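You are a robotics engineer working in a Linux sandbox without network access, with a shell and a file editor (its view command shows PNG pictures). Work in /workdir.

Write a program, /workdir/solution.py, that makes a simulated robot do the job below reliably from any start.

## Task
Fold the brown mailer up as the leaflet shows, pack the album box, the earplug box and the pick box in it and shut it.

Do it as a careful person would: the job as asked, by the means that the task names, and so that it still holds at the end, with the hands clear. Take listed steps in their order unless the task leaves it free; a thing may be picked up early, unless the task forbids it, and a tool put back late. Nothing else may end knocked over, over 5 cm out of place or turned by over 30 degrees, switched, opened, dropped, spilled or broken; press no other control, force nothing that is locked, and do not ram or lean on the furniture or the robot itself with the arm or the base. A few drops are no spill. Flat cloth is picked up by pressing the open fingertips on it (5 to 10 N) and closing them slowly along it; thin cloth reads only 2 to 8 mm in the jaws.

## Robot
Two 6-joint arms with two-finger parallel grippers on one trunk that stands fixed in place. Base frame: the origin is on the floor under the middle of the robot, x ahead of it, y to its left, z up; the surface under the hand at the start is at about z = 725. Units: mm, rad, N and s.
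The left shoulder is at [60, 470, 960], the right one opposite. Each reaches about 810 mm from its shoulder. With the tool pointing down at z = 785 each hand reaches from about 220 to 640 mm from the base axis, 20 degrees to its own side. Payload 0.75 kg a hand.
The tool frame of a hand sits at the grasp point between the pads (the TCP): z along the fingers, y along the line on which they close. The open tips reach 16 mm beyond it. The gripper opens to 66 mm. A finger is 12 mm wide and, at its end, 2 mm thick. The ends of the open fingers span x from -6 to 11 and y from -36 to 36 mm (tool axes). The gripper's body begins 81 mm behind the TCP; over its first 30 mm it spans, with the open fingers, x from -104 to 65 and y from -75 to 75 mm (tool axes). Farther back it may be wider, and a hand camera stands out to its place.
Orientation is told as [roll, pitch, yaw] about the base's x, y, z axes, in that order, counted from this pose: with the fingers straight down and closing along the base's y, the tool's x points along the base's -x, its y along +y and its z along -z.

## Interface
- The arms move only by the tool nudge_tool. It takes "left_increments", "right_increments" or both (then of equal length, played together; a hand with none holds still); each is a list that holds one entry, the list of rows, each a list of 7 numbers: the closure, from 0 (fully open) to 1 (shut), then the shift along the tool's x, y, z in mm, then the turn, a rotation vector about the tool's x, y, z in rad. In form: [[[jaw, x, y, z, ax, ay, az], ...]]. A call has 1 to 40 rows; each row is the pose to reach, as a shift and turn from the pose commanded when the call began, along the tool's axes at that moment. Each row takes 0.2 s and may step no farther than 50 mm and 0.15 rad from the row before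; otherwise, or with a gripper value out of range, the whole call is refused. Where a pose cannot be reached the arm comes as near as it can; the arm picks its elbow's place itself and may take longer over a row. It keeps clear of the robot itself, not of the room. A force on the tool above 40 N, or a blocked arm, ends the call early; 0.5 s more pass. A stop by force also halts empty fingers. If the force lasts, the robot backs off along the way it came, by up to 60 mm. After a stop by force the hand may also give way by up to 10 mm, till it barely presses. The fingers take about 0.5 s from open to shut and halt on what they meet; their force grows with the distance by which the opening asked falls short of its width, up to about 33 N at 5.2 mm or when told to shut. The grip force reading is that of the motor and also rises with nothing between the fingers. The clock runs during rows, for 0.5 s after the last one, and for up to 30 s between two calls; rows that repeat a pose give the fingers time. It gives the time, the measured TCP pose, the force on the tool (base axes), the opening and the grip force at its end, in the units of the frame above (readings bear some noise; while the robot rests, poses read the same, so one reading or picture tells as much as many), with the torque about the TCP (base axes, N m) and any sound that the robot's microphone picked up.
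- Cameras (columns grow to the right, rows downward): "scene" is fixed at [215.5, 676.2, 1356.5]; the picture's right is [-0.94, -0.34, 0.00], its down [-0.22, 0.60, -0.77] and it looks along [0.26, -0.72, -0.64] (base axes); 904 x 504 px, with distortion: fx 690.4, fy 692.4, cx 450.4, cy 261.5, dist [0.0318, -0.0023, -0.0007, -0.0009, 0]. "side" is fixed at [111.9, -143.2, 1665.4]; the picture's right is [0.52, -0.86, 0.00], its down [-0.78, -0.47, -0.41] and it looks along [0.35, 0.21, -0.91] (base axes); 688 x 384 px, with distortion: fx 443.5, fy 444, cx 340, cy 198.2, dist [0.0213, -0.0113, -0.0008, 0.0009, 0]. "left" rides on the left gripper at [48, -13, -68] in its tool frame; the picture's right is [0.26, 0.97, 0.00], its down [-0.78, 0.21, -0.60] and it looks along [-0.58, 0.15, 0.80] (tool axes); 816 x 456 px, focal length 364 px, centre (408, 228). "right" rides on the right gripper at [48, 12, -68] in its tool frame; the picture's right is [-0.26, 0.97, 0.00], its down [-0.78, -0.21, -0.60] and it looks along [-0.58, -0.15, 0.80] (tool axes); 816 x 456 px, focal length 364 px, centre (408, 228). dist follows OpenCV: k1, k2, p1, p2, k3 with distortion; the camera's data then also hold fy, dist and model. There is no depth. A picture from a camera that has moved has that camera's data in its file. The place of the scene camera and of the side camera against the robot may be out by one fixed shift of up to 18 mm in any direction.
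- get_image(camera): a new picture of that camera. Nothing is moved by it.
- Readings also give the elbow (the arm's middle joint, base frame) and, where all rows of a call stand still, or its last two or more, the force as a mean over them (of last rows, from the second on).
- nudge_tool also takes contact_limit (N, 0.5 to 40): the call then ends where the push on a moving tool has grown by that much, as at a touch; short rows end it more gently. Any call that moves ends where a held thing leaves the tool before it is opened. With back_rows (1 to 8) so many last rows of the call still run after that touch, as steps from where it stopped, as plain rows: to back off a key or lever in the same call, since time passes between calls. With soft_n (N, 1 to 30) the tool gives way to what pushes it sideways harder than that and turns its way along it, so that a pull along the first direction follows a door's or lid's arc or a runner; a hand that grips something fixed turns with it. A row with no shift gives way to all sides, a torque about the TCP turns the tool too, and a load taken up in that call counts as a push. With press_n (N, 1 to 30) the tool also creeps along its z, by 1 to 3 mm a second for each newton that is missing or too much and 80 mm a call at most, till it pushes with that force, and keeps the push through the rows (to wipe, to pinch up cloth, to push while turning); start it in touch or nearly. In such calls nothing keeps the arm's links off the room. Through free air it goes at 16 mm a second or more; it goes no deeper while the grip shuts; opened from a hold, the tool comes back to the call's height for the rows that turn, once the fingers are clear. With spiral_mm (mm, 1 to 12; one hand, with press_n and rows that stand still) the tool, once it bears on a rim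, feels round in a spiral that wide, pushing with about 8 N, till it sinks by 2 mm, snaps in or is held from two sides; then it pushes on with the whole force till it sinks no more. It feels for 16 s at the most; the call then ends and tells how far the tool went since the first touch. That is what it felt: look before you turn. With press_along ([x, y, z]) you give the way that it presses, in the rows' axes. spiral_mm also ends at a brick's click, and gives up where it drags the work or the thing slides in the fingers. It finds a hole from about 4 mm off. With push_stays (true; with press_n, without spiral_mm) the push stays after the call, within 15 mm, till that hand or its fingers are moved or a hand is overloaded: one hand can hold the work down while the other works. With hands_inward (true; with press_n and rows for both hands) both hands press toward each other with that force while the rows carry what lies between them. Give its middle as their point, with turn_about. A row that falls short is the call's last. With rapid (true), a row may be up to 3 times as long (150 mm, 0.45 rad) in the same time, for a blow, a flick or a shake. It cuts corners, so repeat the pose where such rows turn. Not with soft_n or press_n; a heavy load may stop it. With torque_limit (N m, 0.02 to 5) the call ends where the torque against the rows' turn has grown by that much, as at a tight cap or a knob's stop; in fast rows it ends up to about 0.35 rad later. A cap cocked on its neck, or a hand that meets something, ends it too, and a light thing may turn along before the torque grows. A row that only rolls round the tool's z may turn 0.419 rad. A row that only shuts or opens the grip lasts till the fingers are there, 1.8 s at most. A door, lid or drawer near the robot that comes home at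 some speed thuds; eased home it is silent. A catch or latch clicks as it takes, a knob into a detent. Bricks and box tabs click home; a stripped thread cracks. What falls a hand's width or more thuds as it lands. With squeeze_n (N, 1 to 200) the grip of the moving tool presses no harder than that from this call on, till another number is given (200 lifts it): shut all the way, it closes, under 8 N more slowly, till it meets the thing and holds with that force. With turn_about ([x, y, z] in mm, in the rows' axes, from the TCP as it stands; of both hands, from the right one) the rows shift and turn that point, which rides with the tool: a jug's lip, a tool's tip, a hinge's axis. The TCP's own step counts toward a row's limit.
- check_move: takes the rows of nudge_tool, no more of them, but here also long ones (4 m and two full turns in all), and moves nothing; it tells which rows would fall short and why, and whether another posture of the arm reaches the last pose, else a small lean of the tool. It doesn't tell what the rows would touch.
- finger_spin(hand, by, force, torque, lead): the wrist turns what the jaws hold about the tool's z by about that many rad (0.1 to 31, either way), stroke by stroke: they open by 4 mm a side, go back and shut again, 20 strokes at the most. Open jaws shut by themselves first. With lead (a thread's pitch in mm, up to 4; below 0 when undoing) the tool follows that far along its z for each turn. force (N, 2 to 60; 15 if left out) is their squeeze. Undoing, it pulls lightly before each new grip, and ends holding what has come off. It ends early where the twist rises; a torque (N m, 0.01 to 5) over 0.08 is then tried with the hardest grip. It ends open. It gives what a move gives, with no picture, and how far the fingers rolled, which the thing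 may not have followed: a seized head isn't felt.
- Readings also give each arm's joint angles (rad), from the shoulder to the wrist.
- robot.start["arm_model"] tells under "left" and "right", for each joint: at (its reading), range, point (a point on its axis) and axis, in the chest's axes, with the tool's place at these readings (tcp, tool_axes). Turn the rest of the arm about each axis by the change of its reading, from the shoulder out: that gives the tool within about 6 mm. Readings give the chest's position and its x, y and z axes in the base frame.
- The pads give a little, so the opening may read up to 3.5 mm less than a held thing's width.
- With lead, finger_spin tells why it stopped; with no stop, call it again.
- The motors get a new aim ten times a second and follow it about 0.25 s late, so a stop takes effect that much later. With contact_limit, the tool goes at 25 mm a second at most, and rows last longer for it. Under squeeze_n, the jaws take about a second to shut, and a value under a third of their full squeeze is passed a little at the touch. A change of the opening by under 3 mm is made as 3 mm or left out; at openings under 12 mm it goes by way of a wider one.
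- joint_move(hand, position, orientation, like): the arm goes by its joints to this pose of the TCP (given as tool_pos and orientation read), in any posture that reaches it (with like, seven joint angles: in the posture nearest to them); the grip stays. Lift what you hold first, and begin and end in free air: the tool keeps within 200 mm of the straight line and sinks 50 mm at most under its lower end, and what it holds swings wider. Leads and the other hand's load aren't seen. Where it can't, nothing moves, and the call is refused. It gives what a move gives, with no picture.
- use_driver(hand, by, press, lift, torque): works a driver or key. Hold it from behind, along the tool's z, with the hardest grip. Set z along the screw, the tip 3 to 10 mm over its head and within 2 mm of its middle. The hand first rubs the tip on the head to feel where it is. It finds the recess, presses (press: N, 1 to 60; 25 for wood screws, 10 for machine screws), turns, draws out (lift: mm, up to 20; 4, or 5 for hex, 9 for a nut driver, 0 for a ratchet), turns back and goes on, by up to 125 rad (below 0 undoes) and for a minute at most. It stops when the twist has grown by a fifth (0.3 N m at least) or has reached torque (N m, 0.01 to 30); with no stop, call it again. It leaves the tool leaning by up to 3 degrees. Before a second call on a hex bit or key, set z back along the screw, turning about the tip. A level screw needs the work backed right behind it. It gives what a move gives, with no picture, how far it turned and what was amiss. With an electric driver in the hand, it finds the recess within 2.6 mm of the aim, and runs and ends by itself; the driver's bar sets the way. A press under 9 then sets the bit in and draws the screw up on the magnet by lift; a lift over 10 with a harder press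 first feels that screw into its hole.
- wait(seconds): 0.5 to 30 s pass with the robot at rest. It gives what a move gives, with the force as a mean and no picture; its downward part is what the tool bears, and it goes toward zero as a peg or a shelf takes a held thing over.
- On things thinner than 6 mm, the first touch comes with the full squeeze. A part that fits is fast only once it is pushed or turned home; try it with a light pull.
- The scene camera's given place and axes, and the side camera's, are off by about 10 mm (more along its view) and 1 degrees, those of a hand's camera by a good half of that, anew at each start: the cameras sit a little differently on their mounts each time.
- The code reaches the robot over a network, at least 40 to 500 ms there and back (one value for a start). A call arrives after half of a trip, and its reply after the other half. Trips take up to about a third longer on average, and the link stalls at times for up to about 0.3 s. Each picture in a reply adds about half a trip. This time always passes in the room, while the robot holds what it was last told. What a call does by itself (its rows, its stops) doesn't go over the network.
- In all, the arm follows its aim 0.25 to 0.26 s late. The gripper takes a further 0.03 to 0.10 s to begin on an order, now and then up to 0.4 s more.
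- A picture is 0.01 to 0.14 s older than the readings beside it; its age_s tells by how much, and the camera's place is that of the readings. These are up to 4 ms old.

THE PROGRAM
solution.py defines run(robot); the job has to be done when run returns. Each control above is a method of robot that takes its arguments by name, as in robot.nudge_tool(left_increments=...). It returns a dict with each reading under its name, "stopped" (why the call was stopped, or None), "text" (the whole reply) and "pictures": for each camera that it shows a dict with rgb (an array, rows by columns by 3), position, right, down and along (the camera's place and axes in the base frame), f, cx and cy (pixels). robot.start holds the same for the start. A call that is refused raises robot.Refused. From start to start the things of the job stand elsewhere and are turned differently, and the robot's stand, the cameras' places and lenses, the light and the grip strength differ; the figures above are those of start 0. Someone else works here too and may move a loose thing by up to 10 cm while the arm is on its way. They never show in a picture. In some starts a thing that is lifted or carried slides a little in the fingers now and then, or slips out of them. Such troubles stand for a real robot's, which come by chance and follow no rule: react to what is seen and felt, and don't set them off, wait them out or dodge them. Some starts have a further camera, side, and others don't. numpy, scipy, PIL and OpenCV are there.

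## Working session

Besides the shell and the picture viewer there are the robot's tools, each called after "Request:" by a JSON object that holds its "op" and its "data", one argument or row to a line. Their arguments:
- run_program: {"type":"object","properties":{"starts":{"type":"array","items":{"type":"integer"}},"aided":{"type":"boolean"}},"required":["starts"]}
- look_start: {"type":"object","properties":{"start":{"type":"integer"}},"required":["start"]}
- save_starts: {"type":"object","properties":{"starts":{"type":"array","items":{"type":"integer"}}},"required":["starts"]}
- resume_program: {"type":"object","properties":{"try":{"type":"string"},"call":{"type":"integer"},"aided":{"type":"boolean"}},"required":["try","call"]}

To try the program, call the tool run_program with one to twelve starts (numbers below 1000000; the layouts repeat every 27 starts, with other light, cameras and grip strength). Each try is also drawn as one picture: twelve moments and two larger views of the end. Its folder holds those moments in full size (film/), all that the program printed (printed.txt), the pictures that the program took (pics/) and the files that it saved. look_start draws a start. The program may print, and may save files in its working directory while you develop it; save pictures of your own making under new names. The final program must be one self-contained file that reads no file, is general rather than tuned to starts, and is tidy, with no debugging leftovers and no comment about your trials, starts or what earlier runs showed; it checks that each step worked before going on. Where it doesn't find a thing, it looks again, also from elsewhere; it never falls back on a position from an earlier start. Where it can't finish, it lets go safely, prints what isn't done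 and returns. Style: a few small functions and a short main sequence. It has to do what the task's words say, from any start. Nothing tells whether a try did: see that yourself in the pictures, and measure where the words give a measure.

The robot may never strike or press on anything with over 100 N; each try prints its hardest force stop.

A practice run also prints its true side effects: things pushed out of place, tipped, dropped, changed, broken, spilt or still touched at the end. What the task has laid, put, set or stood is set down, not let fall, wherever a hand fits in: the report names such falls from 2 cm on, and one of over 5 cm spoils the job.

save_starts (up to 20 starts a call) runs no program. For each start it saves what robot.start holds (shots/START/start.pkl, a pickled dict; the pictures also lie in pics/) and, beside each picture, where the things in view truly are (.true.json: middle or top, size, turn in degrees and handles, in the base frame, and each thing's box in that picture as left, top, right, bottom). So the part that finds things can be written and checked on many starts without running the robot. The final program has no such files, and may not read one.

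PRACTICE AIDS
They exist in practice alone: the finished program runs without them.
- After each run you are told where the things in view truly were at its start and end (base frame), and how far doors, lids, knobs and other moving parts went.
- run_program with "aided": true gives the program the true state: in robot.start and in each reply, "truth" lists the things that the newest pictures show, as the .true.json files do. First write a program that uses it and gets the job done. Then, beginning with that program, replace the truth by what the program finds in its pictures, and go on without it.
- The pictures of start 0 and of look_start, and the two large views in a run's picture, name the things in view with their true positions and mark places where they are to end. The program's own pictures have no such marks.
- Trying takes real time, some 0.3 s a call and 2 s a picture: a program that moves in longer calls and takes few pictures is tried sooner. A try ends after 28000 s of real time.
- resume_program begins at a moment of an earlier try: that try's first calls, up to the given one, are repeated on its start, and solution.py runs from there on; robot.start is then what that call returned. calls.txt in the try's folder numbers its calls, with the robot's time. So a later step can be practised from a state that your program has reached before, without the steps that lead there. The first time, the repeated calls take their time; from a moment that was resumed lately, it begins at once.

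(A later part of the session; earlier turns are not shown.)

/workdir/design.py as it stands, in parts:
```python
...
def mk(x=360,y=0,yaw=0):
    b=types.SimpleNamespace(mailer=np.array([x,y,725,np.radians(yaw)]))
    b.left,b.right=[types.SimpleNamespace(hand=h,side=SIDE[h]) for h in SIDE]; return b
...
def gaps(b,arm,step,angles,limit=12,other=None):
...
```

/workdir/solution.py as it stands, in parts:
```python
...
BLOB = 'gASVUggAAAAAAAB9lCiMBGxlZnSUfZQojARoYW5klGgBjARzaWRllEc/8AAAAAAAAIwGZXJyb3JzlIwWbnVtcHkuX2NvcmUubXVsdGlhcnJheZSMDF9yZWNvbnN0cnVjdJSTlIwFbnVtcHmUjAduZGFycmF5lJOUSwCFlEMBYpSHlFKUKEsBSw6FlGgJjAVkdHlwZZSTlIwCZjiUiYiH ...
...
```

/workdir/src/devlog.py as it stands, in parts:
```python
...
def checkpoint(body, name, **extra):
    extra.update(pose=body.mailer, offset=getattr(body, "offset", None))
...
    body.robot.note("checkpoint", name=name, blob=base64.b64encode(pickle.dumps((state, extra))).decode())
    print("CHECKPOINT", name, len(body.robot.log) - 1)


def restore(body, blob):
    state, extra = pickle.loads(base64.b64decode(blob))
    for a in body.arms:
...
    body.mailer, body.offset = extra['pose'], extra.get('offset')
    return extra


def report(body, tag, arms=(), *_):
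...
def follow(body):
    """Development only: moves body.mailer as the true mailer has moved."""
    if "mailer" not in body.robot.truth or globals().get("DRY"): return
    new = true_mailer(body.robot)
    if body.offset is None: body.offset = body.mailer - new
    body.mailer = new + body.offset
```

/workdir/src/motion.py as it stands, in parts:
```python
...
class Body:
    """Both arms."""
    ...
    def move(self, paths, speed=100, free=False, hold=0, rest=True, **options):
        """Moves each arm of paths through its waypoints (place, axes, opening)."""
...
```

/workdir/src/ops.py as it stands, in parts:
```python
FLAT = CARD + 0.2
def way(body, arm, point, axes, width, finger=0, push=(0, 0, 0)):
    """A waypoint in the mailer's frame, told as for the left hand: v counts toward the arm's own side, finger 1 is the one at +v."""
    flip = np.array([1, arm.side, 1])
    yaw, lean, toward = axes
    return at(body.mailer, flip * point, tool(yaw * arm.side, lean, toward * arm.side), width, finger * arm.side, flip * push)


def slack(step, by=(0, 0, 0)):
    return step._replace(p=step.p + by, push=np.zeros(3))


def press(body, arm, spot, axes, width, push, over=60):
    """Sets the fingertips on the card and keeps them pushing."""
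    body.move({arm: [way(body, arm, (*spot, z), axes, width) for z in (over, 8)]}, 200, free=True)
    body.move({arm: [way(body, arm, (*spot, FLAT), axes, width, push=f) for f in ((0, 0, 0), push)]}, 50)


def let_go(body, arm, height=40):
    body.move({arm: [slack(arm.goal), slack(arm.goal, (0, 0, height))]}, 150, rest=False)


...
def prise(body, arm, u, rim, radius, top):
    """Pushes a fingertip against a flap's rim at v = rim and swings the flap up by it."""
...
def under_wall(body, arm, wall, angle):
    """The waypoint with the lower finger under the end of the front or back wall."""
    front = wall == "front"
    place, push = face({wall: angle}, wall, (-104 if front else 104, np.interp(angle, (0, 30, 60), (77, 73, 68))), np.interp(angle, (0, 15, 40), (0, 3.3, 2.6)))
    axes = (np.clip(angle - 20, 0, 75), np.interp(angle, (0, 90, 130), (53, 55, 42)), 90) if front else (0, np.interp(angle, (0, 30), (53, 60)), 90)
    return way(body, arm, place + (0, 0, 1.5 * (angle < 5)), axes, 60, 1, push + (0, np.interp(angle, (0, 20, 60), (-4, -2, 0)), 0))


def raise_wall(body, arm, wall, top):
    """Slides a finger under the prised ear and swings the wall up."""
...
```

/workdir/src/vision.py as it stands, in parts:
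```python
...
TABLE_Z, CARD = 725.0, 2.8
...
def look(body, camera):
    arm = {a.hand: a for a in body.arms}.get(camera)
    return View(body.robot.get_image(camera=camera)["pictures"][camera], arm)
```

```bash
cd /workdir; cat src/model.py src/common.py src/ops.py src/devlog.py build.py dry.py
```

```text
def mirrored(half):
    return np.vstack([half, np.array(half)[::-1] * [1, -1]])


# panel: parent, a point of the crease, the way that the panel lies from it, outline (u, v on the flat blank)
PANELS = {
    "base": (None, (0, 0), (1, 0), mirrored([(-49, 83), (49, 83)])),
    "front": ("base", (-49, 0), (-1, 0), mirrored([(-119.5, 10), (-119.5, 80), (-49, 80)])),
    "back": ("base", (49, 0), (1, 0), mirrored([(49, 80), (120, 80)])),
    "lid": ("back", (120, 0), (1, 0), mirrored([(120, 72), (214.4, 72)])),
    "tuck": ("lid", (214.4, 0), (1, 0), mirrored([(214.4, 67.4), (257, 67.4), (265.3, 65.8), (272.6, 61.1), (277.5, 53.9), (279.2, 45.3)]))}
for _s in (1, -1):
    for _name, _parent, _v, _outline in [
            ("front ear", "front", 80, [(-117.5, 80), (-116.4, 99.5), (-102, 124.7), (-56, 124.7), (-52, 120.7), (-52, 80)]),
            ("back ear", "back", 80, [(52, 80), (52, 120.7), (56, 124.7), (102, 124.7), (116.4, 99.5), (117.5, 80)]),
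            ("wing", "lid", 72, [(122, 72), (124.3, 82.8), (127.5, 92.9), (133, 103), (140.9, 113.6), (150.6, 123.8), (162.7, 133.8), (186, 133.8), (207.4, 72)]),
            ("outer", "base", 83, [(-50.5, 83), (-50.5, 154.4), (50.5, 154.4), (50.5, 83)]),
            ("top", ("outer", _s), 154.4, [(-46.5, 154.4), (-46.5, 161), (46.5, 161), (46.5, 154.4)]),
            ("inner", ("top", _s), 161, [(-46.5, 161), (-43.4, 229.9), (43.4, 229.9), (46.5, 161)])]:
        PANELS[_name, _s] = (_parent, (0, _v * _s), (0, _s), (np.array(_outline) * [1, _s])[::_s])


def folded(angles, panel, points):
    """Where points of the flat blank's panel (u, v, height over the table) get to when the creases have these angles (degrees)."""
    points = np.asarray(points, float)
    while panel != "base":
        parent, crease, way, _ = PANELS[panel]
        pivot = np.array([*crease, CARD / 2])
        points = (points - pivot) @ rotmat(np.radians(angles.get(panel, 0)) * np.array([way[1], -way[0], 0])).T + pivot
        panel = parent
    return points


def tool(yaw=0.0, lean=0.0, toward=0.0):
    """Tool axes: turned by yaw about the vertical, then leant by lean so that the body moves toward that compass direction (degrees)."""
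    yaw, lean, toward = np.radians([yaw, lean, toward])
    return rotmat(lean * np.array([-np.sin(toward), np.cos(toward), 0])) @ rz(yaw) @ DOWN


def at(pose, point, axes, width, finger=0, push=(0, 0, 0)):
    """The waypoint that puts one fingertip (finger +1 or -1 along the tool's y; 0: the middle) on a point of the mailer's frame."""
    R = rz(pose[3]) @ axes
    return Step(placed(pose, point) - R @ [4, finger * width / 2, 0], R, float(width), rz(pose[3]) @ push)


SURVEY = [((-10, 125, 120), (-90, 0, 0)), ((-20, 130, 130), (-80, 25, 110)), ((-30, 110, 130), (-10, 0, 0)), ((0, 100, 130), (0, 25, 80)),
          ((50, 110, 130), (-120, 15, 20)), ((30, 160, 150), (-90, 12, -90))]


def survey(body, pose):
    views = []
    for arm in body.arms:
        s = arm.side
        park = arm.goal
        for k, ((u, v, z), (yaw, lean, toward)) in enumerate(SURVEY):
            body.move({arm: [at(pose, (u, v * s, z), tool(yaw * s, lean, toward * s), 66)]}, 150, free=True)
            view = look(body, arm.hand)
            view.edges = match_blank(view, pose, (40, 30, 20, 10, 5, 3, 3) if k == 0 else (20, 10, 5, 3, 3))
            views.append(view)
            pose, miss = calibrate(body.arms, views, pose)
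            report(body, f"survey {len(view.edges[0])} {miss:.2f}", pose)
        body.move({arm: [park]}, 180)
    return pose


FLAT = CARD + 0.2


def way(body, arm, point, axes, width, finger=0, push=(0, 0, 0)):
    """A waypoint in the mailer's frame, told as for the left hand: v counts toward the arm's own side, finger 1 is the one at +v."""
    flip = np.array([1, arm.side, 1])
    yaw, lean, toward = axes
    return at(body.mailer, flip * point, tool(yaw * arm.side, lean, toward * arm.side), width, finger * arm.side, flip * push)


def slack(step, by=(0, 0, 0)):
    return step._replace(p=step.p + by, push=np.zeros(3))


def press(body, arm, spot, axes, width, push, over=60):
    """Sets the fingertips on the card and keeps them pushing."""
    body.move({arm: [way(body, arm, (*spot, z), axes, width) for z in (over, 8)]}, 200, free=True)
    body.move({arm: [way(body, arm, (*spot, FLAT), axes, width, push=f) for f in ((0, 0, 0), push)]}, 50)


def let_go(body, arm, height=40):
    body.move({arm: [slack(arm.goal), slack(arm.goal, (0, 0, height))]}, 150, rest=False)


def face(angles, panel, point, force=0.0):
    """A point on a panel's outer face, and the push that folds the panel from there."""
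    place, inside = folded(angles, panel, [(*point, 0), (*point, 1)])
    return place, force * (inside - place)


def prise(body, arm, u, rim, radius, top):
    """Pushes a fingertip against a flap's rim at v = rim and swings the flap up by it."""
    axes, width = (0, 25, 90), 40

    def on_rim(angle, force, down=0):
        c, s = np.cos(np.radians(angle)), np.sin(np.radians(angle))
        return way(body, arm, (u, rim - radius + radius * c + s, CARD / 2 + radius * s - c), axes, width, 1, (0, -force * c, -force * s - down))
    body.move({arm: [way(body, arm, (u, rim + 7, z), axes, width, 1) for z in (60, 6)]}, 200, free=True)
    body.move({arm: [way(body, arm, (u, rim + 6, 0), axes, width, 1, (0, 0, f)) for f in (0, -3)] + [on_rim(0, 0, 3), on_rim(0, 10, 3)]}, 30, rest=False)
    body.move({arm: [on_rim(a, 10 - a / 15) for a in (4, 8, 12, 20, 30, 40, top)]}, 22, rest=False)
    report(body, "prised", [arm])
    body.move({arm: [slack(arm.goal), slack(arm.goal, rz(body.mailer[3]) @ (0, 25 * arm.side, 8))]}, 120, rest=False)


def under_wall(body, arm, wall, angle):
    """The waypoint with the lower finger under the end of the front or back wall."""
    front = wall == "front"
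    place, push = face({wall: angle}, wall, (-104 if front else 104, np.interp(angle, (0, 30, 60), (77, 73, 68))), np.interp(angle, (0, 15, 40), (0, 3.3, 2.6)))
    axes = (np.clip(angle - 20, 0, 75), np.interp(angle, (0, 90, 130), (53, 55, 42)), 90) if front else (0, np.interp(angle, (0, 30), (53, 60)), 90)
    return way(body, arm, place + (0, 0, 1.5 * (angle < 5)), axes, 60, 1, push + (0, np.interp(angle, (0, 20, 60), (-4, -2, 0)), 0))


def raise_wall(body, arm, wall, top):
    """Slides a finger under the prised ear and swings the wall up."""
    u = -104 if wall == "front" else 104
    body.move({arm: [way(body, arm, (u, 142, z), (0, 53, 90), 60, 1) for z in (35, 4)]}, 150, free=True)
    body.move({arm: [way(body, arm, (u, 110, 2), (0, 53, 90), 60, 1), way(body, arm, (u, 90, 1.5), (0, 53, 90), 60, 1, (0, -1, -1)), under_wall(body, arm, wall, 0)]}, 45, rest=False)
    report(body, "under", [arm])
    for part in np.array_split(np.linspace(0, top, 16)[1:], 3):
        body.move({arm: [under_wall(body, arm, wall, a) for a in part]}, 50, rest=False)
        report(body, f"{wall} {part[-1]:.0f}", [arm])


def behind_lid(body, arm, angle, v=52, force=0.7):
    place, push = face({"back": angle}, "tuck", (232, v), force)
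    return way(body, arm, place, (-np.clip(angle, 0, 120), 60, 90), 40, 1, push)


import pickle, base64


class Logged:
    """Development only: keeps every call and its reply."""
    def __init__(self, robot):
        self.r = robot; self.start = robot.start; self.Refused = robot.Refused
        self.log = [("start", {}, self.slim(robot.start))]
        self.truth = {}
        self.see(robot.start)
    def see(self, r):
        for t in r.get("truth") or []:
            self.truth[t["name"].replace("brown mailer ", "").replace("brown ", "")] = dict(t, call=len(self.log) - 1)
    def slim(self, r):
        o = {k: v for k, v in r.items() if k != "pictures"}
        o["pictures"] = {c: {a: b for a, b in p.items() if a != "rgb"} for c, p in (r.get("pictures") or {}).items()}
        return o
    def __getattr__(self, name):
        def call(**k):
            try:
                r = getattr(self.r, name)(**k)
            except Exception as e:
                self.log.append((name, k, {"refused": str(e)})); raise
            self.log.append((name, k, self.slim(r))); self.see(r)
            return r
        return call
    def note(self, tag, **k):
        self.log[-1][2].setdefault("notes", []).append((tag, k))
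    def save(self):
        pickle.dump(self.log, open("log.pkl", "wb"))


def short(n):
    n = n.replace("left ", "L").replace("right ", "R").replace("front ear", "fe").replace("back ear", "be").replace("lid wing", "wing").replace("wall top", "top")
    return n.replace(" wall", "").replace(" flap", "").replace("outer", "out").replace("inner", "in").replace(" ", "")


def angles(robot):
    now = len(robot.log) - 1
    m = robot.truth.get("mailer")
    if not m: return ""
    return f"M{m['centre'][0]:.0f},{m['centre'][1]:.0f},{m['yaw'] + 90:.0f}" + (f" t{m['tilt']:.0f} " if m['tilt'] else " ") + " ".join(
        f"{short(n)}={t['now']:.0f}" for n, t in sorted(robot.truth.items()) if "now" in t and t["call"] == now and abs(t["now"]) > 1.4)


def true_mailer(robot):
    m = robot.truth["mailer"]
    return np.array([m["centre"][0], m["centre"][1], TABLE_Z, np.radians(m["yaw"] + 90)])


def checkpoint(body, name, **extra):
    extra.update(pose=body.mailer, offset=getattr(body, "offset", None))
    state = {a.hand: dict(vars(a), goal=tuple(a.goal)) for a in body.arms}
    body.robot.note("checkpoint", name=name, blob=base64.b64encode(pickle.dumps((state, extra))).decode())
    print("CHECKPOINT", name, len(body.robot.log) - 1)


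def restore(body, blob):
    state, extra = pickle.loads(base64.b64decode(blob))
    for a in body.arms:
        vars(a).update(state[a.hand]); a.goal = Step(*a.goal)
    body.mailer, body.offset = extra['pose'], extra.get('offset')
    return extra


def report(body, tag, arms=(), *_):
    o = f"{len(body.robot.log) - 1} {tag}:"
    pose = getattr(body, "mailer", None)
    for a in arms if pose is not None else []:
        p, Rr = a.pose(); e = rz(pose[3]).T @ (p - a.goal[0]); p = rz(pose[3]).T @ (p + Rr @ [4, 0, 0] - pose[:3])
        o += f" {a.hand[0]}({p[0]:.0f},{p[1]:.0f},{p[2]:.0f}) e({e[0]:.0f},{e[1]:.0f},{e[2]:.0f})"
    body.robot.note("report", tag_=tag, **{a.hand: a.pose() for a in body.arms})
    print(o, "|", angles(body.robot))


def run(robot):
    robot = Logged(robot)
    np.set_printoptions(precision=2, suppress=True, linewidth=200)
    try:
        main(robot)
    except Failed as e:
        print("FAILED", e)
    except Exception:
        import traceback; print(traceback.format_exc().replace('^', '').replace('~', '')[-600:])
    finally:
        robot.save()


def hinge(robot, name):
    return next((t["now"] for n, t in robot.truth.items() if "now" in t and short(n) == name), 0.0)


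def follow(body):
    """Development only: moves body.mailer as the true mailer has moved."""
    if "mailer" not in body.robot.truth or globals().get("DRY"): return
    new = true_mailer(body.robot)
    if body.offset is None: body.offset = body.mailer - new
    body.mailer = new + body.offset
import sys,pickle,glob,re
# build.py exp.py [run checkpoint]
parts=['kin','motion','vision']+[p for p in ['model','common','ops'] if glob.glob(f'/workdir/src/{p}.py')]+['devlog']
src=''.join(open(f'/workdir/src/{p}.py').read() for p in parts)+open('/workdir/src/'+sys.argv[1]).read()
blob=None
if len(sys.argv)>2:
    d=glob.glob(f'/workdir/runs/{sys.argv[2]}*')[0];L=pickle.load(open(d+'/log.pkl','rb'))
    calls=[l.split() for l in open(d+'/calls.txt')]
    for i,(n,k,r) in enumerate(L):
        for tag,c in r.get('notes',[]):
            if tag=='checkpoint' and c['name']==sys.argv[3]: blob=c['blob'];at=i
    last=int(calls[-1][0]);print('try',d.split('/')[-1],'call',last-(len(L)-1-at),'(log',at,'of',len(L)-1,', calls',last,')')
src+=f'\n\nBLOB = {blob!r}\nSTAGE = {(sys.argv[3] if blob else None)!r}\n'
open('/workdir/solution.py','w').write(src);compile(src,'solution.py','exec')
# dry run of solution.py on a kinematic stand-in: reach and clearance warnings
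from dev import *
import shape, io, contextlib
from scipy.spatial import cKDTree
class Fake:
    class Refused(Exception): pass
    def __init__(s,start,sent=None):
        s.start={k:v for k,v in start.items()}; s.last=dict(start); s.n=0; s.t=0; s.warn={}
        s.sent=sent or {h:fk(h,joints_of(start,h)) for h in SIDE}; s.w={h:start[h+'_gripper_width'] for h in SIDE}
    def reply(s):
        r=dict(s.last); r['stopped']=None; r['text']=''; r['time']=s.t; r.pop('truth',None); r['pictures']={}
        for h in SIDE:
            q=ik(h,*s.sent[h]); k=-SIDE[h]; r[h+'_joint angles']=[k*q[0],q[1],0,q[2],k*q[3],q[4],k*q[5]]; r[h+'_gripper_width']=s.w[h]
        s.n+=1; return r
    def check(s,warn):
        P={}
        for h in SIDE:
            p,R=s.sent[h]; q=ik(h,p,R); w=np.linalg.norm(p-HAND*R[:,2]-shoulder(h))
            if w>585: warn[h+' reach']=min(warn.get(h+' reach',1e9),605-w)
            m=np.minimum(q-JOINT_RANGE[:,0],JOINT_RANGE[:,1]-q)
            for j in np.flatnonzero(m<0.1): warn[f'{h} j{j}']=min(warn.get(f'{h} j{j}',9),np.degrees(m[j]))
            if q[4]<0.12: warn[h+' wrist straight']=min(warn.get(h+' wrist straight',99),np.degrees(q[4]))
            P[h]=X=shape.hand(p+16*R[:,2],R,s.w[h],SIDE[h])
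            d=np.linalg.norm(np.c_[np.maximum(X[:,0]-180,0),np.maximum(X[:,2]-833,0)],axis=1).min()
            if d<20: warn[h+' platform']=min(warn.get(h+' platform',99),d)
            z=shape.hand(p+16*R[:,2],R,s.w[h],SIDE[h],'body')[:,2].min()-725
            if z<12: warn[h+' body-table']=min(warn.get(h+' body-table',99),z)
        d=cKDTree(P['left']).query(P['right'],distance_upper_bound=30)[0].min()
        if d<30: warn['hands']=min(warn.get('hands',99),d)
    def nudge_tool(s,left_increments=None,right_increments=None,**k):
        rows={h:r[0] for h,r in (('left',left_increments),('right',right_increments)) if r}; s0=dict(s.sent); warn={}
        for i in range(len(next(iter(rows.values())))):
            for h in rows:
                r=rows[h][i]; p,R=s0[h]; new=(p+R@r[1:4],R@rotmat(r[4:7]))
                if np.linalg.norm(new[0]-s.sent[h][0])>50 or np.linalg.norm(rotvec(s.sent[h][1].T@new[1]))>0.15: warn[h+' STEP']=i
                s.sent[h]=new; s.w[h]=66*(1-r[0])
            s.check(warn); s.t+=0.2
        s.t+=0.8
        for k,v in warn.items(): s.warn.setdefault(k,[]).append((s.n+1,round(float(v))))
        return s.reply()
    def joint_move(s,hand,position,orientation,**k):
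        s.sent[hand]=(np.array(position),ori2R(orientation)); s.t+=3; return s.reply()
    def wait(s,seconds): s.t+=seconds; return s.reply()
if __name__=='__main__':
    ns={}; exec(compile(open('solution.py').read(),'solution.py','exec'),ns)
    start=pickle.load(open(f'shots/{sys.argv[1] if len(sys.argv)>1 else 21}/start.pkl','rb')); sent=None
    if ns.get('BLOB'):
        import base64; st=pickle.loads(base64.b64decode(ns['BLOB']))[0]; sent={h:st[h]['sent'] for h in SIDE}
    f=Fake(start,sent); ns['look']=lambda *a,**k:None; ns['DRY']=True
    ns['report']=lambda body,tag,*a,**k: print(f.n,tag,end='; ') if os.environ.get('V') else 0
    ns['checkpoint']=lambda *a,**k:None
    ns['Logged'].save=lambda s:None
    ns['Arm'].aim=lambda s,q,*a:q
    ns['run'](f); print('\ntime',round(f.t),'calls',f.n)
    for k,v in f.warn.items(): print('!!',k,' '.join(f'{a}:{b}' for a,b in v)[:200])
```

```bash
cd /workdir; cat src/vision.py src/exp5.py src/exp4.py design.py d1.py shape.py show.py dev.py; ls runs
```

```text
from scipy.optimize import least_squares

TABLE_Z, CARD = 725.0, 2.8
OUTLINE = np.array([(-119.5, 10), (-119.5, 80), (-117.5, 80), (-116.4, 99.5), (-102, 124.7), (-56, 124.7), (-52, 120.7), (-52, 87),
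                    (-50.5, 87), (-50.5, 154.2), (-46.5, 154.2), (-43.4, 229.9), (-10, 229.9), (-8, 232.7), (8, 232.7), (10, 229.9), (43.4, 229.9),
                    (46.5, 154.2), (50.5, 154.2), (50.5, 87), (52, 87), (52, 120.7), (56, 124.7), (102, 124.7), (116.4, 99.5), (117.5, 80),
                    (119.5, 80), (122, 71.6), (124.3, 82.8), (127.5, 92.9), (133, 103), (140.9, 113.6), (150.6, 123.8), (162.7, 133.8), (186, 133.8),
                    (207.4, 73.6), (213.7, 73.8), (214.8, 67.4), (257, 67.4), (265.3, 65.8), (272.6, 61.1), (277.5, 53.9), (279.2, 45.3), (279.2, 0)])
OUTLINE = np.vstack([OUTLINE, OUTLINE[-2::-1] * [1, -1]])
HAND_CAMERA = {h: (np.array([47.6, -12.7 * s, -67.5]), np.array([[0.256 * s, 0.967, 0], [-0.776, 0.2055 * s, -0.5965], [-0.5765, 0.1527 * s, 0.8027]]))
               for h, s in SIDE.items()}


class View:
    """A picture with its camera's place c and axes R (rows: right, down, along)."""

    def __init__(self, picture, arm=None):
        self.rgb, self.arm = picture["rgb"], arm
        self.smooth = cv2.GaussianBlur(self.rgb.astype(np.float32), (0, 0), 0.8) + 1
        self.focal = np.array([picture["f"], picture.get("fy", picture["f"])])
        self.centre = np.array([picture["cx"], picture["cy"]])
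        self.dist = np.array(picture.get("dist", np.zeros(5)))
        self.c, self.R = np.array(picture["position"], float), np.array([picture[k] for k in ("right", "down", "along")])
        if arm:
            self.q = arm.q.copy()
            self.place(arm.errors)

    def place(self, errors):
        p, R = true_pose(self.arm.hand, self.q, errors)
        at, axes = HAND_CAMERA[self.arm.hand]
        self.c, self.R = p + R @ (at + errors[8:11]), axes @ rotmat(errors[11:14]) @ R.T

    def project(self, points):
        local = (points - self.c) @ self.R.T
        depth = np.maximum(local[..., 2], 5.0)
        x, y = local[..., 0] / depth, local[..., 1] / depth
        if self.dist.any():
            k1, k2, p1, p2, k3 = self.dist
            r2 = np.minimum(x * x + y * y, 2.0)
            g = 1 + r2 * (k1 + r2 * (k2 + r2 * k3))
            x, y = x * g + 2 * p1 * x * y + p2 * (r2 + 2 * x * x), y * g + p1 * (r2 + 2 * y * y) + 2 * p2 * x * y
        return np.stack([x, y], -1) * self.focal + self.centre

    def sees(self, pixels, margin=3):
        return np.all((pixels > margin) & (pixels < np.array(self.rgb.shape[1::-1]) - margin), axis=-1)

    def sample(self, pixels, image=None):
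        return cv2.remap(self.smooth if image is None else image, pixels.astype(np.float32), None, cv2.INTER_LINEAR)


def placed(pose, points):
    """Points of a thing's own frame in the base frame; pose is x, y, z and the turn about z."""
    return np.asarray(points, float) @ rz(pose[3]).T + pose[:3]


def rim_samples(polygon, step):
    points, outward = [], []
    for a, b in zip(polygon, polygon[1:]):
        length = np.linalg.norm(b - a)
        if length > 7:
            for t in np.linspace(2.5 / length, 1 - 2.5 / length, int(length / step) + 1):
                points.append([*(a + t * (b - a)), 0])
                outward.append([(a - b)[1] / length, (b - a)[0] / length, 0])
    return np.array(points), np.array(outward)


RIM, RIM_OUT = rim_samples(OUTLINE, 5)


def blank_edges(view, pose, radius):
    """Finds the flat blank's rim within radius pixels of where it is expected: points, their normals and places in the picture."""
    out = RIM_OUT @ rz(pose[3]).T
    faces_camera = ((view.c - placed(pose, RIM)) * out).sum(1) > 0
    own = RIM + np.outer(~faces_camera, [0, 0, CARD])
    points = placed(pose, own)
    at = view.project(points)
    along = view.project(points + np.cross(out, [0, 0, 1])) - at
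    normal = along[:, ::-1] * [-1, 1] / (np.linalg.norm(along, axis=1)[:, None] + 1e-9)
    normal *= np.sign(((view.project(points + out) - at) * normal).sum(1))[:, None]
    steps = np.arange(-radius - 7, radius + 7.01, 0.5)
    colour = view.sample(at[:, None] + steps[:, None] * normal[:, None]) + 1
    rise = colour[:, 16:-12, 2] - colour[:, 12:-16, 2]
    inner, outer = colour[:, :-28], colour[:, 24:-4]
    brown_to_pale = (np.log(inner[..., 0] / inner[..., 2] * outer[..., 2] / outer[..., 0]) > 0.2) & (inner[..., 0] > 0.4 * outer[..., 0]) & (outer[..., 2] > inner[..., 2])
    score = rise * brown_to_pale * np.exp(-0.5 * (steps[14:-14] / radius) ** 2)
    i, j = np.arange(len(at)), np.clip(score.argmax(1), 1, rise.shape[1] - 2)
    fine = np.clip(0.5 * (rise[i, j - 1] - rise[i, j + 1]) / np.minimum(rise[i, j - 1] - 2 * rise[i, j] + rise[i, j + 1], -1e-3), -1, 1)
    found = at + normal * (steps[14:-14][j] + 0.5 * fine)[:, None]
    good = (score[i, j] > 8) & view.sees(at) & view.sees(found) & ((points - view.c) @ view.R[2] > 20)
    return own[good], normal[good], found[good]


def edge_misses(view, pose, edges):
    own, normal, found = edges
    return ((view.project(placed(pose, own)) - found) * normal).sum(1)


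def match_blank(view, pose, radii):
    """Lets the camera's pose float till the blank's rim fits the picture, and returns the rim as found."""
    for radius in radii:
        edges, c, R = blank_edges(view, pose, radius), view.c, view.R

        def misses(x):
            view.c, view.R = c + x[3:], R @ rotmat(x[:3] / 300)
            return np.r_[edge_misses(view, pose, edges), x * 0.02]
        miss = misses(least_squares(misses, np.zeros(6), loss="cauchy", f_scale=max(radius / 6, 0.5), max_nfev=20).x)
    return tuple(e[abs(miss[:-6]) < 1.2] for e in edges)


ERROR_SPREAD = np.array([0.02, 0.015, 0.015, 0.04, 0.04, 0.04, 0.001, 0.002, 4, 4, 8, 0.008, 0.008, 0.008])


def calibrate(arms, views, pose):
    """Fits the arms' errors and the blank's pose to the rims found in the views."""
    def unpack(x):
        return np.array([pose[0] + x[0], pose[1] + x[1], TABLE_Z + x[2], pose[3] + x[3] / 200]), dict(zip(arms, x[4:].reshape(2, -1) * ERROR_SPREAD))

    def misses(x):
        where, errors = unpack(x)
        out = [x[4:], x[:4] / [20, 20, 0.5, 20]]
        for view in views:
            view.place(errors[view.arm])
            out.append(0.5 * edge_misses(view, where, view.edges))
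        return np.concatenate(out)
    x = np.r_[np.zeros(4), *[arm.errors / ERROR_SPREAD for arm in arms]]
    for loss in ("linear", "soft_l1"):
        x = least_squares(misses, x, loss=loss, f_scale=2, max_nfev=8).x
    where, errors = unpack(x)
    for arm in arms:
        q = arm.joints_for(*arm.goal[:2])
        arm.errors = errors[arm]
        p, R = true_pose(arm.hand, q, arm.errors)
        arm.goal = arm.goal._replace(p=p + TIP * R[:, 2], R=R)
    return where, 2 * np.sqrt(np.mean(misses(x)[len(x):] ** 2))


def look(body, camera):
    arm = {a.hand: a for a in body.arms}.get(camera)
    return View(body.robot.get_image(camera=camera)["pictures"][camera], arm)


def tip(arm, pose, finger):
    p, R = arm.pose()
    return rz(pose[3]).T @ (p + R @ [4, finger * arm.width / 2, 0] - pose[:3])


def press(body, arm, pose, point, axes, width, push):
    body.move({arm: [at(pose, (*point, 25), axes, width), at(pose, (*point, 8), axes, width)]}, 150, free=True)
    body.move({arm: [at(pose, (*point, 3), axes, width), at(pose, (*point, 3), axes, width, push=push)]}, 40)


def release(body, arm):
    body.move({arm: [arm.goal._replace(push=np.zeros(3)), arm.goal._replace(p=arm.goal.p + [0, 0, 25], push=np.zeros(3))]}, 120)


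def main(robot):
    body = Body(robot); L, R = body.arms
    pose = restore(body, BLOB)["pose"]
    pose = pose + [-1, 0, 0, 0.0]
    W = 40
    press(body, R, pose, (-15, -25), tool(90, 30, -90), 46, (0, 1, -16))
    T2 = tool(0, 52, 90); U = 104
    body.move({L: [at(pose, (U, 145, 60), T2, W, 1), at(pose, (U, 140, 4), T2, W, 1)]}, 120, free=True)
    body.move({L: [at(pose, (U, 110, 2), T2, W, 1), at(pose, (U, 90, 1.5), T2, W, 1, (0, -1, -1)), at(pose, (U, 78, 1.5), T2, W, 1, (0, -4, -1))]}, 40, rest=False); report(body, f"under", pose, [L])
    def wall(a):
        return at(pose, folded({"back": a}, "back", (U, 76, 0)), tool(-min(a, 90), 55, 90), W, 1, (0, -3 * (a < 25), 0))
    now = 0
    for a in (12, 30, 60, 15, 90, 45, 110, 60, 125, 70, 140, 75):
        body.move({L: [wall(x) for x in np.linspace(now, a, 6)[1:]]}, 60); report(body, f"wall {a}", pose, [L]); now = a
        if a in (90, 45, 125, 75): look(body, "scene")
        if a == 45: checkpoint(body, "ninety", pose=pose)
    checkpoint(body, "up", pose=pose)


def tip(arm, pose, finger):
    p, R = arm.pose()
    return rz(pose[3]).T @ (p + R @ [4, finger * arm.width / 2, 0] - pose[:3])


def press(body, arm, pose, point, axes, width, push):
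    body.move({arm: [at(pose, (*point, 25), axes, width), at(pose, (*point, 8), axes, width)]}, 150, free=True)
    body.move({arm: [at(pose, (*point, 3), axes, width), at(pose, (*point, 3), axes, width, push=push)]}, 40)


def release(body, arm):
    body.move({arm: [arm.goal._replace(push=np.zeros(3)), arm.goal._replace(p=arm.goal.p + [0, 0, 25], push=np.zeros(3))]}, 120)


def main(robot):
    body = Body(robot); L, R = body.arms
    pose = restore(body, BLOB)["pose"]
    W = 40; old = None
    for flap, name, U, V, r, hp in [(("back ear", 1), "Lbe", 85, 124.7, 44.7, (85, -45)), (("inner", 1), "Lin", 22, 229.9, 72, (15, -45))]:
        press(body, R, pose, hp, tool(90, 22, -90), 50, (0, 4, -17))
        print(R.force, tip(R, pose, 1), tip(R, pose, -1))
        for lean, N, top in ((25, 10, 12), (12, 10, 12), (25, 13, 12), (25, 10, 55)):
            pose, old = follow(robot, pose, old)
            T = tool(0, lean, 90)
            body.move({L: [at(pose, (U, V + 8, 40), T, W, 1), at(pose, (U, V + 6, 6), T, W, 1)]}, 150, free=True)
            def edge(a, f, down=0):
                d = np.radians(a)
                return at(pose, (U, V - r + r * np.cos(d) + np.sin(d), 1.4 + r * np.sin(d) - np.cos(d)), T, W, 1, (0, -f * np.cos(d), -f * np.sin(d) - down))
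            body.move({L: [at(pose, (U, V + 5, 0), T, W, 1), at(pose, (U, V + 5, 0), T, W, 1, (0, 0, -3)), edge(0, 0, 3), edge(0, N, 3)]}, 30, rest=False)
            o = f"{name} lean {lean} N {N}:"
            for path in ([], [edge(a, N) for a in (4, 8, 12)], [edge(a, N * (1 - a / 150)) for a in (20, 30, 40, 55)])[:3 if top > 20 else 2]:
                if path: body.move({L: path}, 20, rest=False)
                a, b = np.radians([hinge(robot, name), hinge(robot, "Ltop") * (name == "Lin")])
                o += f" {tip(L, pose, 1).round(1)} edge {(44.7 * np.sin(a) if r < 50 else 68.9 * np.sin(a + b) + 6.6 * np.sin(b)):.1f} F{L.force[1]:.0f};"
            print(o, angles(robot))
            g = L.goal._replace(push=np.zeros(3))
            body.move({L: [g, g._replace(p=g.p + [0, 12, 12])]}, 80)
        report(body, "free", pose, [L])
        release(body, R)
    checkpoint(body, "lifted", pose=pose)
from dev import *
import shape, types
ns=lib(); globals().update({k:v for k,v in ns.items() if not k.startswith('__') and k not in('load','run')})
def mk(x=360,y=0,yaw=0):
    b=types.SimpleNamespace(mailer=np.array([x,y,725,np.radians(yaw)]))
    b.left,b.right=[types.SimpleNamespace(hand=h,side=SIDE[h]) for h in SIDE]; return b
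def pname(p): return p if isinstance(p,str) else 'LR'[p[1]<0]+p[0].replace(' ','')
def poly_dist(P,poly):
    a=poly;b=np.roll(poly,-1,0);d=b-a
    t=np.clip(((P[:,None]-a)*d).sum(2)/np.maximum((d*d).sum(1),1e-9),0,1); dist=np.linalg.norm(P[:,None]-a-t[...,None]*d,axis=2).min(1)
    inside=np.array([cv2.pointPolygonTest(poly.astype(np.float32),(float(x),float(y)),False)>0 for x,y in P]) if len(P) else np.zeros(0,bool)
    return np.where(inside,0,dist)
def gaps(b,arm,step,angles,limit=12,other=None):
    out={}
    for part in ('fingers','body'):
        X=shape.hand(step.p,step.R,step.width,arm.side,part); Y=(X-b.mailer[:3])@rz(b.mailer[3])
        for p in PANELS:
            O=folded(angles,p,[(0,0,1.4),(1,0,1.4),(0,1,1.4),(0,0,2.4)]); Z=(Y-O[0])@(O[1:]-O[0]).T
            Z=Z[abs(Z[:,2])<limit+2]
            if len(Z):
                pd=poly_dist(Z[:,:2],PANELS[p][3].astype(float)); d=np.hypot(pd,Z[:,2]).min()-1.4
                ins=Z[pd==0,2]
                if len(ins) and ins.min()<0<ins.max() and d<3: d=-min(-ins.min(),ins.max())
                if d<limit: out[part[0]+':'+pname(p)]=round(d)
        d=np.linalg.norm(np.c_[np.maximum(X[:,0]-180,0),np.maximum(X[:,2]-833,0)],axis=1).min()
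        if d<20: out[part[0]+':platform']=round(d)
        if part=='body' and X[:,2].min()-725<limit: out['b:table']=round(X[:,2].min()-725)
    q=ik(arm.hand,step.p-16*step.R[:,2],step.R); w=np.linalg.norm(step.p-216*step.R[:,2]-shoulder(arm.hand))
    if w>580: out['reach']=round(605-w)
    m=np.degrees(np.minimum(q-JOINT_RANGE[:,0],JOINT_RANGE[:,1]-q))
    for j in np.flatnonzero(m<8): out[f'j{j}']=round(m[j])
    if q[4]<0.15: out['straight']=round(np.degrees(q[4]))
    if other:
        from scipy.spatial import cKDTree
        d=cKDTree(shape.hand(step.p,step.R,step.width,arm.side)).query(shape.hand(other.p,other.R,other.width,-arm.side))[0].min()
        if d<35: out['hand']=round(d)
    return ' '.join(f'{k}={v}' for k,v in out.items())
from design import *
b=mk(300);L,R=b.left,b.right
H=way(b,R,(-10,25,3),(-90,25,90),46)
for a in (0,30,45,65): print('back',a,gaps(b,L,under_wall(b,L,'back',a),{'back':a,('back ear',1):30},other=H),'| H',gaps(b,R,H,{'back':a}))
b=mk(360)
H=way(b,R,(15,30,3),(90,14,50),0)
for a in (0,30,60,90,110,135): print('front',a,gaps(b,L,under_wall(b,L,'front',a),{'back':28,'front':a,('front ear',1):30*(a<95)},other=H),'| H',gaps(b,R,H,{'back':28,'front':a}))
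H=way(b,R,(0,142,3),(-90,30,90),50)
for a in (25,45,90,120,140): A={'back':a,'front':88};print('lid',a,gaps(b,L,behind_lid(b,L,a),A,other=H),'| H',gaps(b,R,H,A))
import numpy as np
def boxpts(lo,hi,step=8):
    ax=[np.linspace(a,b,max(2,int((b-a)/step)+1)) for a,b in zip(lo,hi)]
    G=np.stack(np.meshgrid(*ax,indexing='ij'),-1).reshape(-1,3)
    return G[np.any((G==np.array(lo))|(G==np.array(hi)),axis=1)]
D=[0,20,40,60,92]
def finger(w,f):
    P=[]
    for d in np.r_[0:20:2,20:93:4]:
        o=np.interp(d,D,[1.5,12.5,22.5,26.5,26.5]);i=np.interp(d,D,[0,0,2,4.5,4.5]);a=np.interp(d,D,[-1,-12,-23,-31,-31]);b=np.interp(d,D,[9,12,17,25,25])
        for x in np.linspace(a,b,5):
            for y in (i,o): P.append((x,f*(w/2+y),-d))
    return np.array(P)
BODY={s:np.vstack([boxpts((-30,-76,-125),(20,76,-92)),boxpts((-104,-22,-140),(-60,22,-97)),boxpts((-60,-20,-150),(-30,20,-120)),boxpts((40,-13*s-18,-105),(65,-13*s+18,-84)),boxpts((-30,-30,-240),(30,30,-125),12)]) for s in (1,-1)}
def hand(p,R,w,s,part=None):
    P={'fingers':np.vstack([finger(w,1),finger(w,-1)]),'body':BODY[int(s)]}
    return (np.vstack(list(P.values())) if part is None else P[part])@R.T+p
from dev import *
# show.py run cam [cols] [x0 y0 x1 y1] : montage of a run's pictures
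L=load(sys.argv[1]);P=[p for p in pics(L,sys.argv[2].split(',')) if p['call']>0 and p['call']>=int(os.environ.get('FROM',0)) and p['call']<=int(os.environ.get('TO',9999))]
cols=int(sys.argv[3]) if len(sys.argv)>3 else 3;W=int(os.environ.get('W',1500))//cols;ims=[]
for p in P:
    im=p['rgb'][:,:,::-1]
    if len(sys.argv)>4 and p['name'] not in SIDE: x0,y0,x1,y1=map(int,sys.argv[4:8]);im=im[y0:y1,x0:x1]
    im=(255*(im/255.)**0.75).astype(np.uint8)
    H=int(W*im.shape[0]/im.shape[1]) if not ims else ims[0].shape[0]
    im=cv2.resize(im,(W,H),interpolation=cv2.INTER_AREA if W<im.shape[1] else cv2.INTER_CUBIC);cv2.putText(im,f"{p['call']} {p['name']}",(3,16),0,0.55,(0,0,255),2);ims.append(im)
while len(ims)%cols: ims.append(ims[0]*0)
cv2.imwrite('/workdir/pics/a.png',np.vstack([np.hstack(ims[i:i+cols]) for i in range(0,len(ims),cols)]))
import sys; sys.path.insert(0,'/workdir/src')
from kin import *
import pickle, glob, json, os
np.set_printoptions(precision=2,suppress=True,linewidth=200)
def load(run):
    d=glob.glob(f'/workdir/runs/{run}*')[0]
    L=pickle.load(open(d+'/log.pkl','rb'))
    files=sorted(f for f in glob.glob(d+'/pics/*.png'))
    by={}
    for f in files: by.setdefault(f[:-4].split('_')[-1],[]).append(f)
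    cnt={c:0 for c in by}; last={}
    for n,k,r in L:
        if 'left_tool_pos' in r: last=r
        for c,p in r.get('pictures',{}).items():
            if c in by and cnt[c]<len(by[c]):
                p['file']=by[c][cnt[c]]; cnt[c]+=1; p['reading']=last; p['truth']=r.get('truth'); p['name']=c
    return L
def pics(L,names=None):
    out=[]
    for i,(n,k,r) in enumerate(L):
        for c,p in r.get('pictures',{}).items():
            if 'file' in p and (names is None or c in names):
                p['rgb']=cv2.imread(p['file'])[:,:,::-1].copy(); p['call']=i; out.append(p)
    return out
def truth(r):
    return {t['name'].replace('brown mailer ','').replace('brown ',''):t for t in (r.get('truth') or [])}
def proj(p,X,R=None,c=None):
    R=np.array([p['right'],p['down'],p['along']]) if R is None else R
    c=p['position'] if c is None else c
    Y=(np.asarray(X,float)-c)@R.T
    x,y=Y[...,0]/Y[...,2],Y[...,1]/Y[...,2]
    if 'dist' in p:
        k1,k2,p1,p2,k3=p['dist']; r2=x*x+y*y; g=1+r2*(k1+r2*(k2+r2*k3))
        x,y=x*g+2*p1*x*y+p2*(r2+2*x*x),y*g+p1*(r2+2*y*y)+2*p2*x*y
    return np.stack([p['f']*x+p['cx'],p.get('fy',p['f'])*y+p['cy']],-1)
def lib(*extra):
    ns={}
    parts=['kin','motion','vision']+[p for p in ['model','common','ops'] if glob.glob(f'/workdir/src/{p}.py')]+['devlog']+list(extra)
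    exec(compile(''.join(open(f'/workdir/src/{p}.py').read() for p in parts),'lib','exec'),ns); return ns
def ckpt(L,name=None):
    import base64
    for n,k,r in L:
        for tag,c in r.get('notes',[]):
            if tag=='checkpoint' and (name is None or c['name']==name): return pickle.loads(base64.b64decode(c['blob']))
def arms_of(ns,L,state):
    A={h:ns['Arm'](h,L[0][2]) for h in SIDE}
    for h in A: vars(A[h]).update(state[h])
    return A
def view_of(ns,A,p):
    for a in A.values(): a.read(p['reading'])
    return ns['View'](p,A.get(p['name']))
def sent_of(L,state):
    S={h:state[h]['sent'] for h in SIDE};out=[]
    for n,k,r in L:
        for h in SIDE:
            if h+'_increments' in k:
                row=k[h+'_increments'][0][-1];p,R=S[h];S[h]=(p+R@row[1:4],R@rotmat(row[4:7]))
        out.append(dict(S))
    return out
003_start0
004_start21
005_start21
006_start21
007_start21
008_start21
009_start21
010_start21
011_start21
012_start21
013_start21
014_start21
015_start21
016_start21
```

View /workdir/start0/pics/000_scene.png

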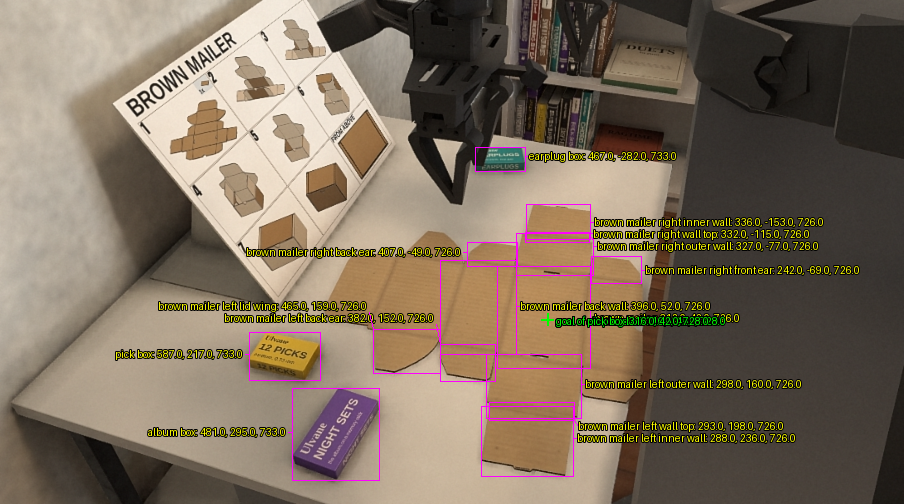

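```bash
cd /workdir; cat > src/exp6.py <<'EOF'


def main(robot):
    body = Body(robot); L, R = body.arms
    restore(body, BLOB); follow(body)
    press(body, R, (-10, 25), (-90, 25, 90), 46, (0, 1 * -1, -16))
    raise_wall(body, L, "back", 60)
    g = L.goal
    body.move({L: [slack(g), slack(g, (0, 50, 10))]}, 100); report(body, "back free")
    let_go(body, R); follow(body)
    checkpoint(body, "back")
    press(body, R, (-85, 30), (-90, 25, 90), 46, (0, -4, -17))
    body.move({L: [slack(L.goal, (0, 30, 40))]}, 150)
    prise(body, L, -80, 124.7, 44.7, 55); report(body, "free")
    let_go(body, R); follow(body)
    press(body, R, (20, 30), (90, 16, 50), 0, (0, 0, -16))
    checkpoint(body, "fear")
    raise_wall(body, L, "front", 135)
    look(body, "scene")
    g = L.goal
    body.move({L: [under_wall(body, L, "front", a) for a in (120, 100, 85)]}, 80); report(body, "back off")
    body.move({L: [slack(L.goal, (0, 50, 10))]}, 100); report(body, "front free")
    checkpoint(body, "front")
    look(body, "scene")
EOF
python3 build.py exp6.py 014 lifted; V=1 python3 dry.py
```

```text
try 014_start21 call 68 (log 40 of 40 , calls 68 )
4 under; 5 back 20; 6 back 40; 7 back 60; 8 back free; 15 prised; 16 free; 21 under; 22 front 45; 23 front 90; 24 front 135; 25 back off; 26 front free; 
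time 76 calls 26
!! right platform 10:5 11:5 12:5 13:5 14:5 15:5 16:5 17:5 18:15
!! right j5 18:-4
!! left platform 20:8 21:8 22:9
```

```bash
cd /workdir; cat > d1.py <<'EOF'
from design import *
b=mk(365);L,R=b.left,b.right
for ax in [(90,16,50),(70,16,50),(50,16,50),(0,16,50),(-90,16,50),(-90,16,70),(-130,16,50)]:
  H=way(b,R,(20,30,3),ax,0)
  for a in (0,135): print(ax,a,gaps(b,L,under_wall(b,L,'front',a),{'back':28,'front':a,('front ear',1):30*(a<95)},other=H),'| H',gaps(b,R,H,{'back':28,'front':a}))
EOF
python3 d1.py
```

```text
(90, 16, 50) 0 f:front=-1 f:Lfrontear=-4 | H f:base=-1
(90, 16, 50) 135 f:front=-2 f:Lfrontear=0 | H f:base=-1 f:front=2 f:Rfrontear=7
(70, 16, 50) 0 f:front=-1 f:Lfrontear=-4 | H f:base=-1
(70, 16, 50) 135 f:front=-2 f:Lfrontear=0 | H f:base=-1 f:front=-1
(50, 16, 50) 0 f:front=-1 f:Lfrontear=-4 | H f:base=-1
(50, 16, 50) 135 f:front=-2 f:Lfrontear=0 | H f:base=-1 f:front=0
(0, 16, 50) 0 f:front=-1 f:Lfrontear=-4 | H f:base=-1
(0, 16, 50) 135 f:front=-2 f:Lfrontear=0 | H f:base=-1 f:front=9
(-90, 16, 50) 0 f:front=-1 f:Lfrontear=-4 | H f:base=-1
(-90, 16, 50) 135 f:front=-2 f:Lfrontear=0 hand=21 | H f:base=-1 f:front=2
(-90, 16, 70) 0 f:front=-1 f:Lfrontear=-4 | H f:base=-1
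(-90, 16, 70) 135 f:front=-2 f:Lfrontear=0 hand=27 | H f:base=-1 f:front=0
(-130, 16, 50) 0 f:front=-1 f:Lfrontear=-4 | H f:base=-1
(-130, 16, 50) 135 f:front=-2 f:Lfrontear=0 | H f:base=-1 f:front=-11
```

```bash
cd /workdir; cat >> src/ops.py <<'EOF'


def drag(body, goal, force=6):
    """Slides the mailer to another pose, with both hands bearing on its outer walls."""
    def on(arm, z, push=0):
        return way(body, arm, (0, 125, z), (-90, 12, 90), 46, 0, (0, 0, -push))
    body.move({arm: [on(arm, z) for z in (70, 8)] for arm in body.arms}, 200, free=True)
    body.move({arm: [on(arm, FLAT), on(arm, FLAT, force)] for arm in body.arms}, 50)
    paths = {arm: [] for arm in body.arms}
    for body.mailer in np.linspace(body.mailer, goal, 6)[1:]:
        for arm in body.arms:
            paths[arm].append(on(arm, FLAT, force))
    body.move(paths, 50)
    report(body, "dragged", body.arms)
    body.move({arm: [on(arm, FLAT), on(arm, 60)] for arm in body.arms}, 120)
EOF
cat > src/exp6.py <<'EOF'


def main(robot):
    body = Body(robot); L, R = body.arms
    restore(body, BLOB); follow(body)
    press(body, R, (-10, 25), (-90, 25, 90), 46, (0, -1, -16))
    raise_wall(body, L, "back", 60)
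    g = L.goal
    body.move({L: [slack(g), slack(g, (0, 50, 10))]}, 100); report(body, "back free")
    let_go(body, R); follow(body)
    checkpoint(body, "back")
    body.move({L: [slack(L.goal, (-30, 30, 40))], R: [slack(R.goal, (0, -80, 40))]}, 150)
    drag(body, np.array([368, 0, TABLE_Z, 0])); follow(body); report(body, "after")
    press(body, R, (-85, 30), (-90, 25, 90), 46, (0, -4, -17))
    prise(body, L, -80, 124.7, 44.7, 55); report(body, "free")
    let_go(body, R); follow(body)
    press(body, R, (20, 30), (0, 16, 40), 0, (0, 0, -16))
    checkpoint(body, "fear")
    raise_wall(body, L, "front", 135)
    look(body, "scene")
    g = L.goal
    body.move({L: [under_wall(body, L, "front", a) for a in (120, 100, 85)]}, 80); report(body, "back off")
    body.move({L: [slack(L.goal, (0, 50, 10))]}, 100); report(body, "front free")
    checkpoint(body, "front")
    look(body, "scene")
EOF
python3 build.py exp6.py 014 lifted; V=1 python3 dry.py
```

```text
try 014_start21 call 68 (log 40 of 40 , calls 68 )
4 under; 5 back 20; 6 back 40; 7 back 60; 8 back free; 13 dragged; 14 after; 19 prised; 20 free; 25 under; 26 front 45; 27 front 90; 28 front 135; 29 back off; 30 front free; 
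time 87 calls 30
```

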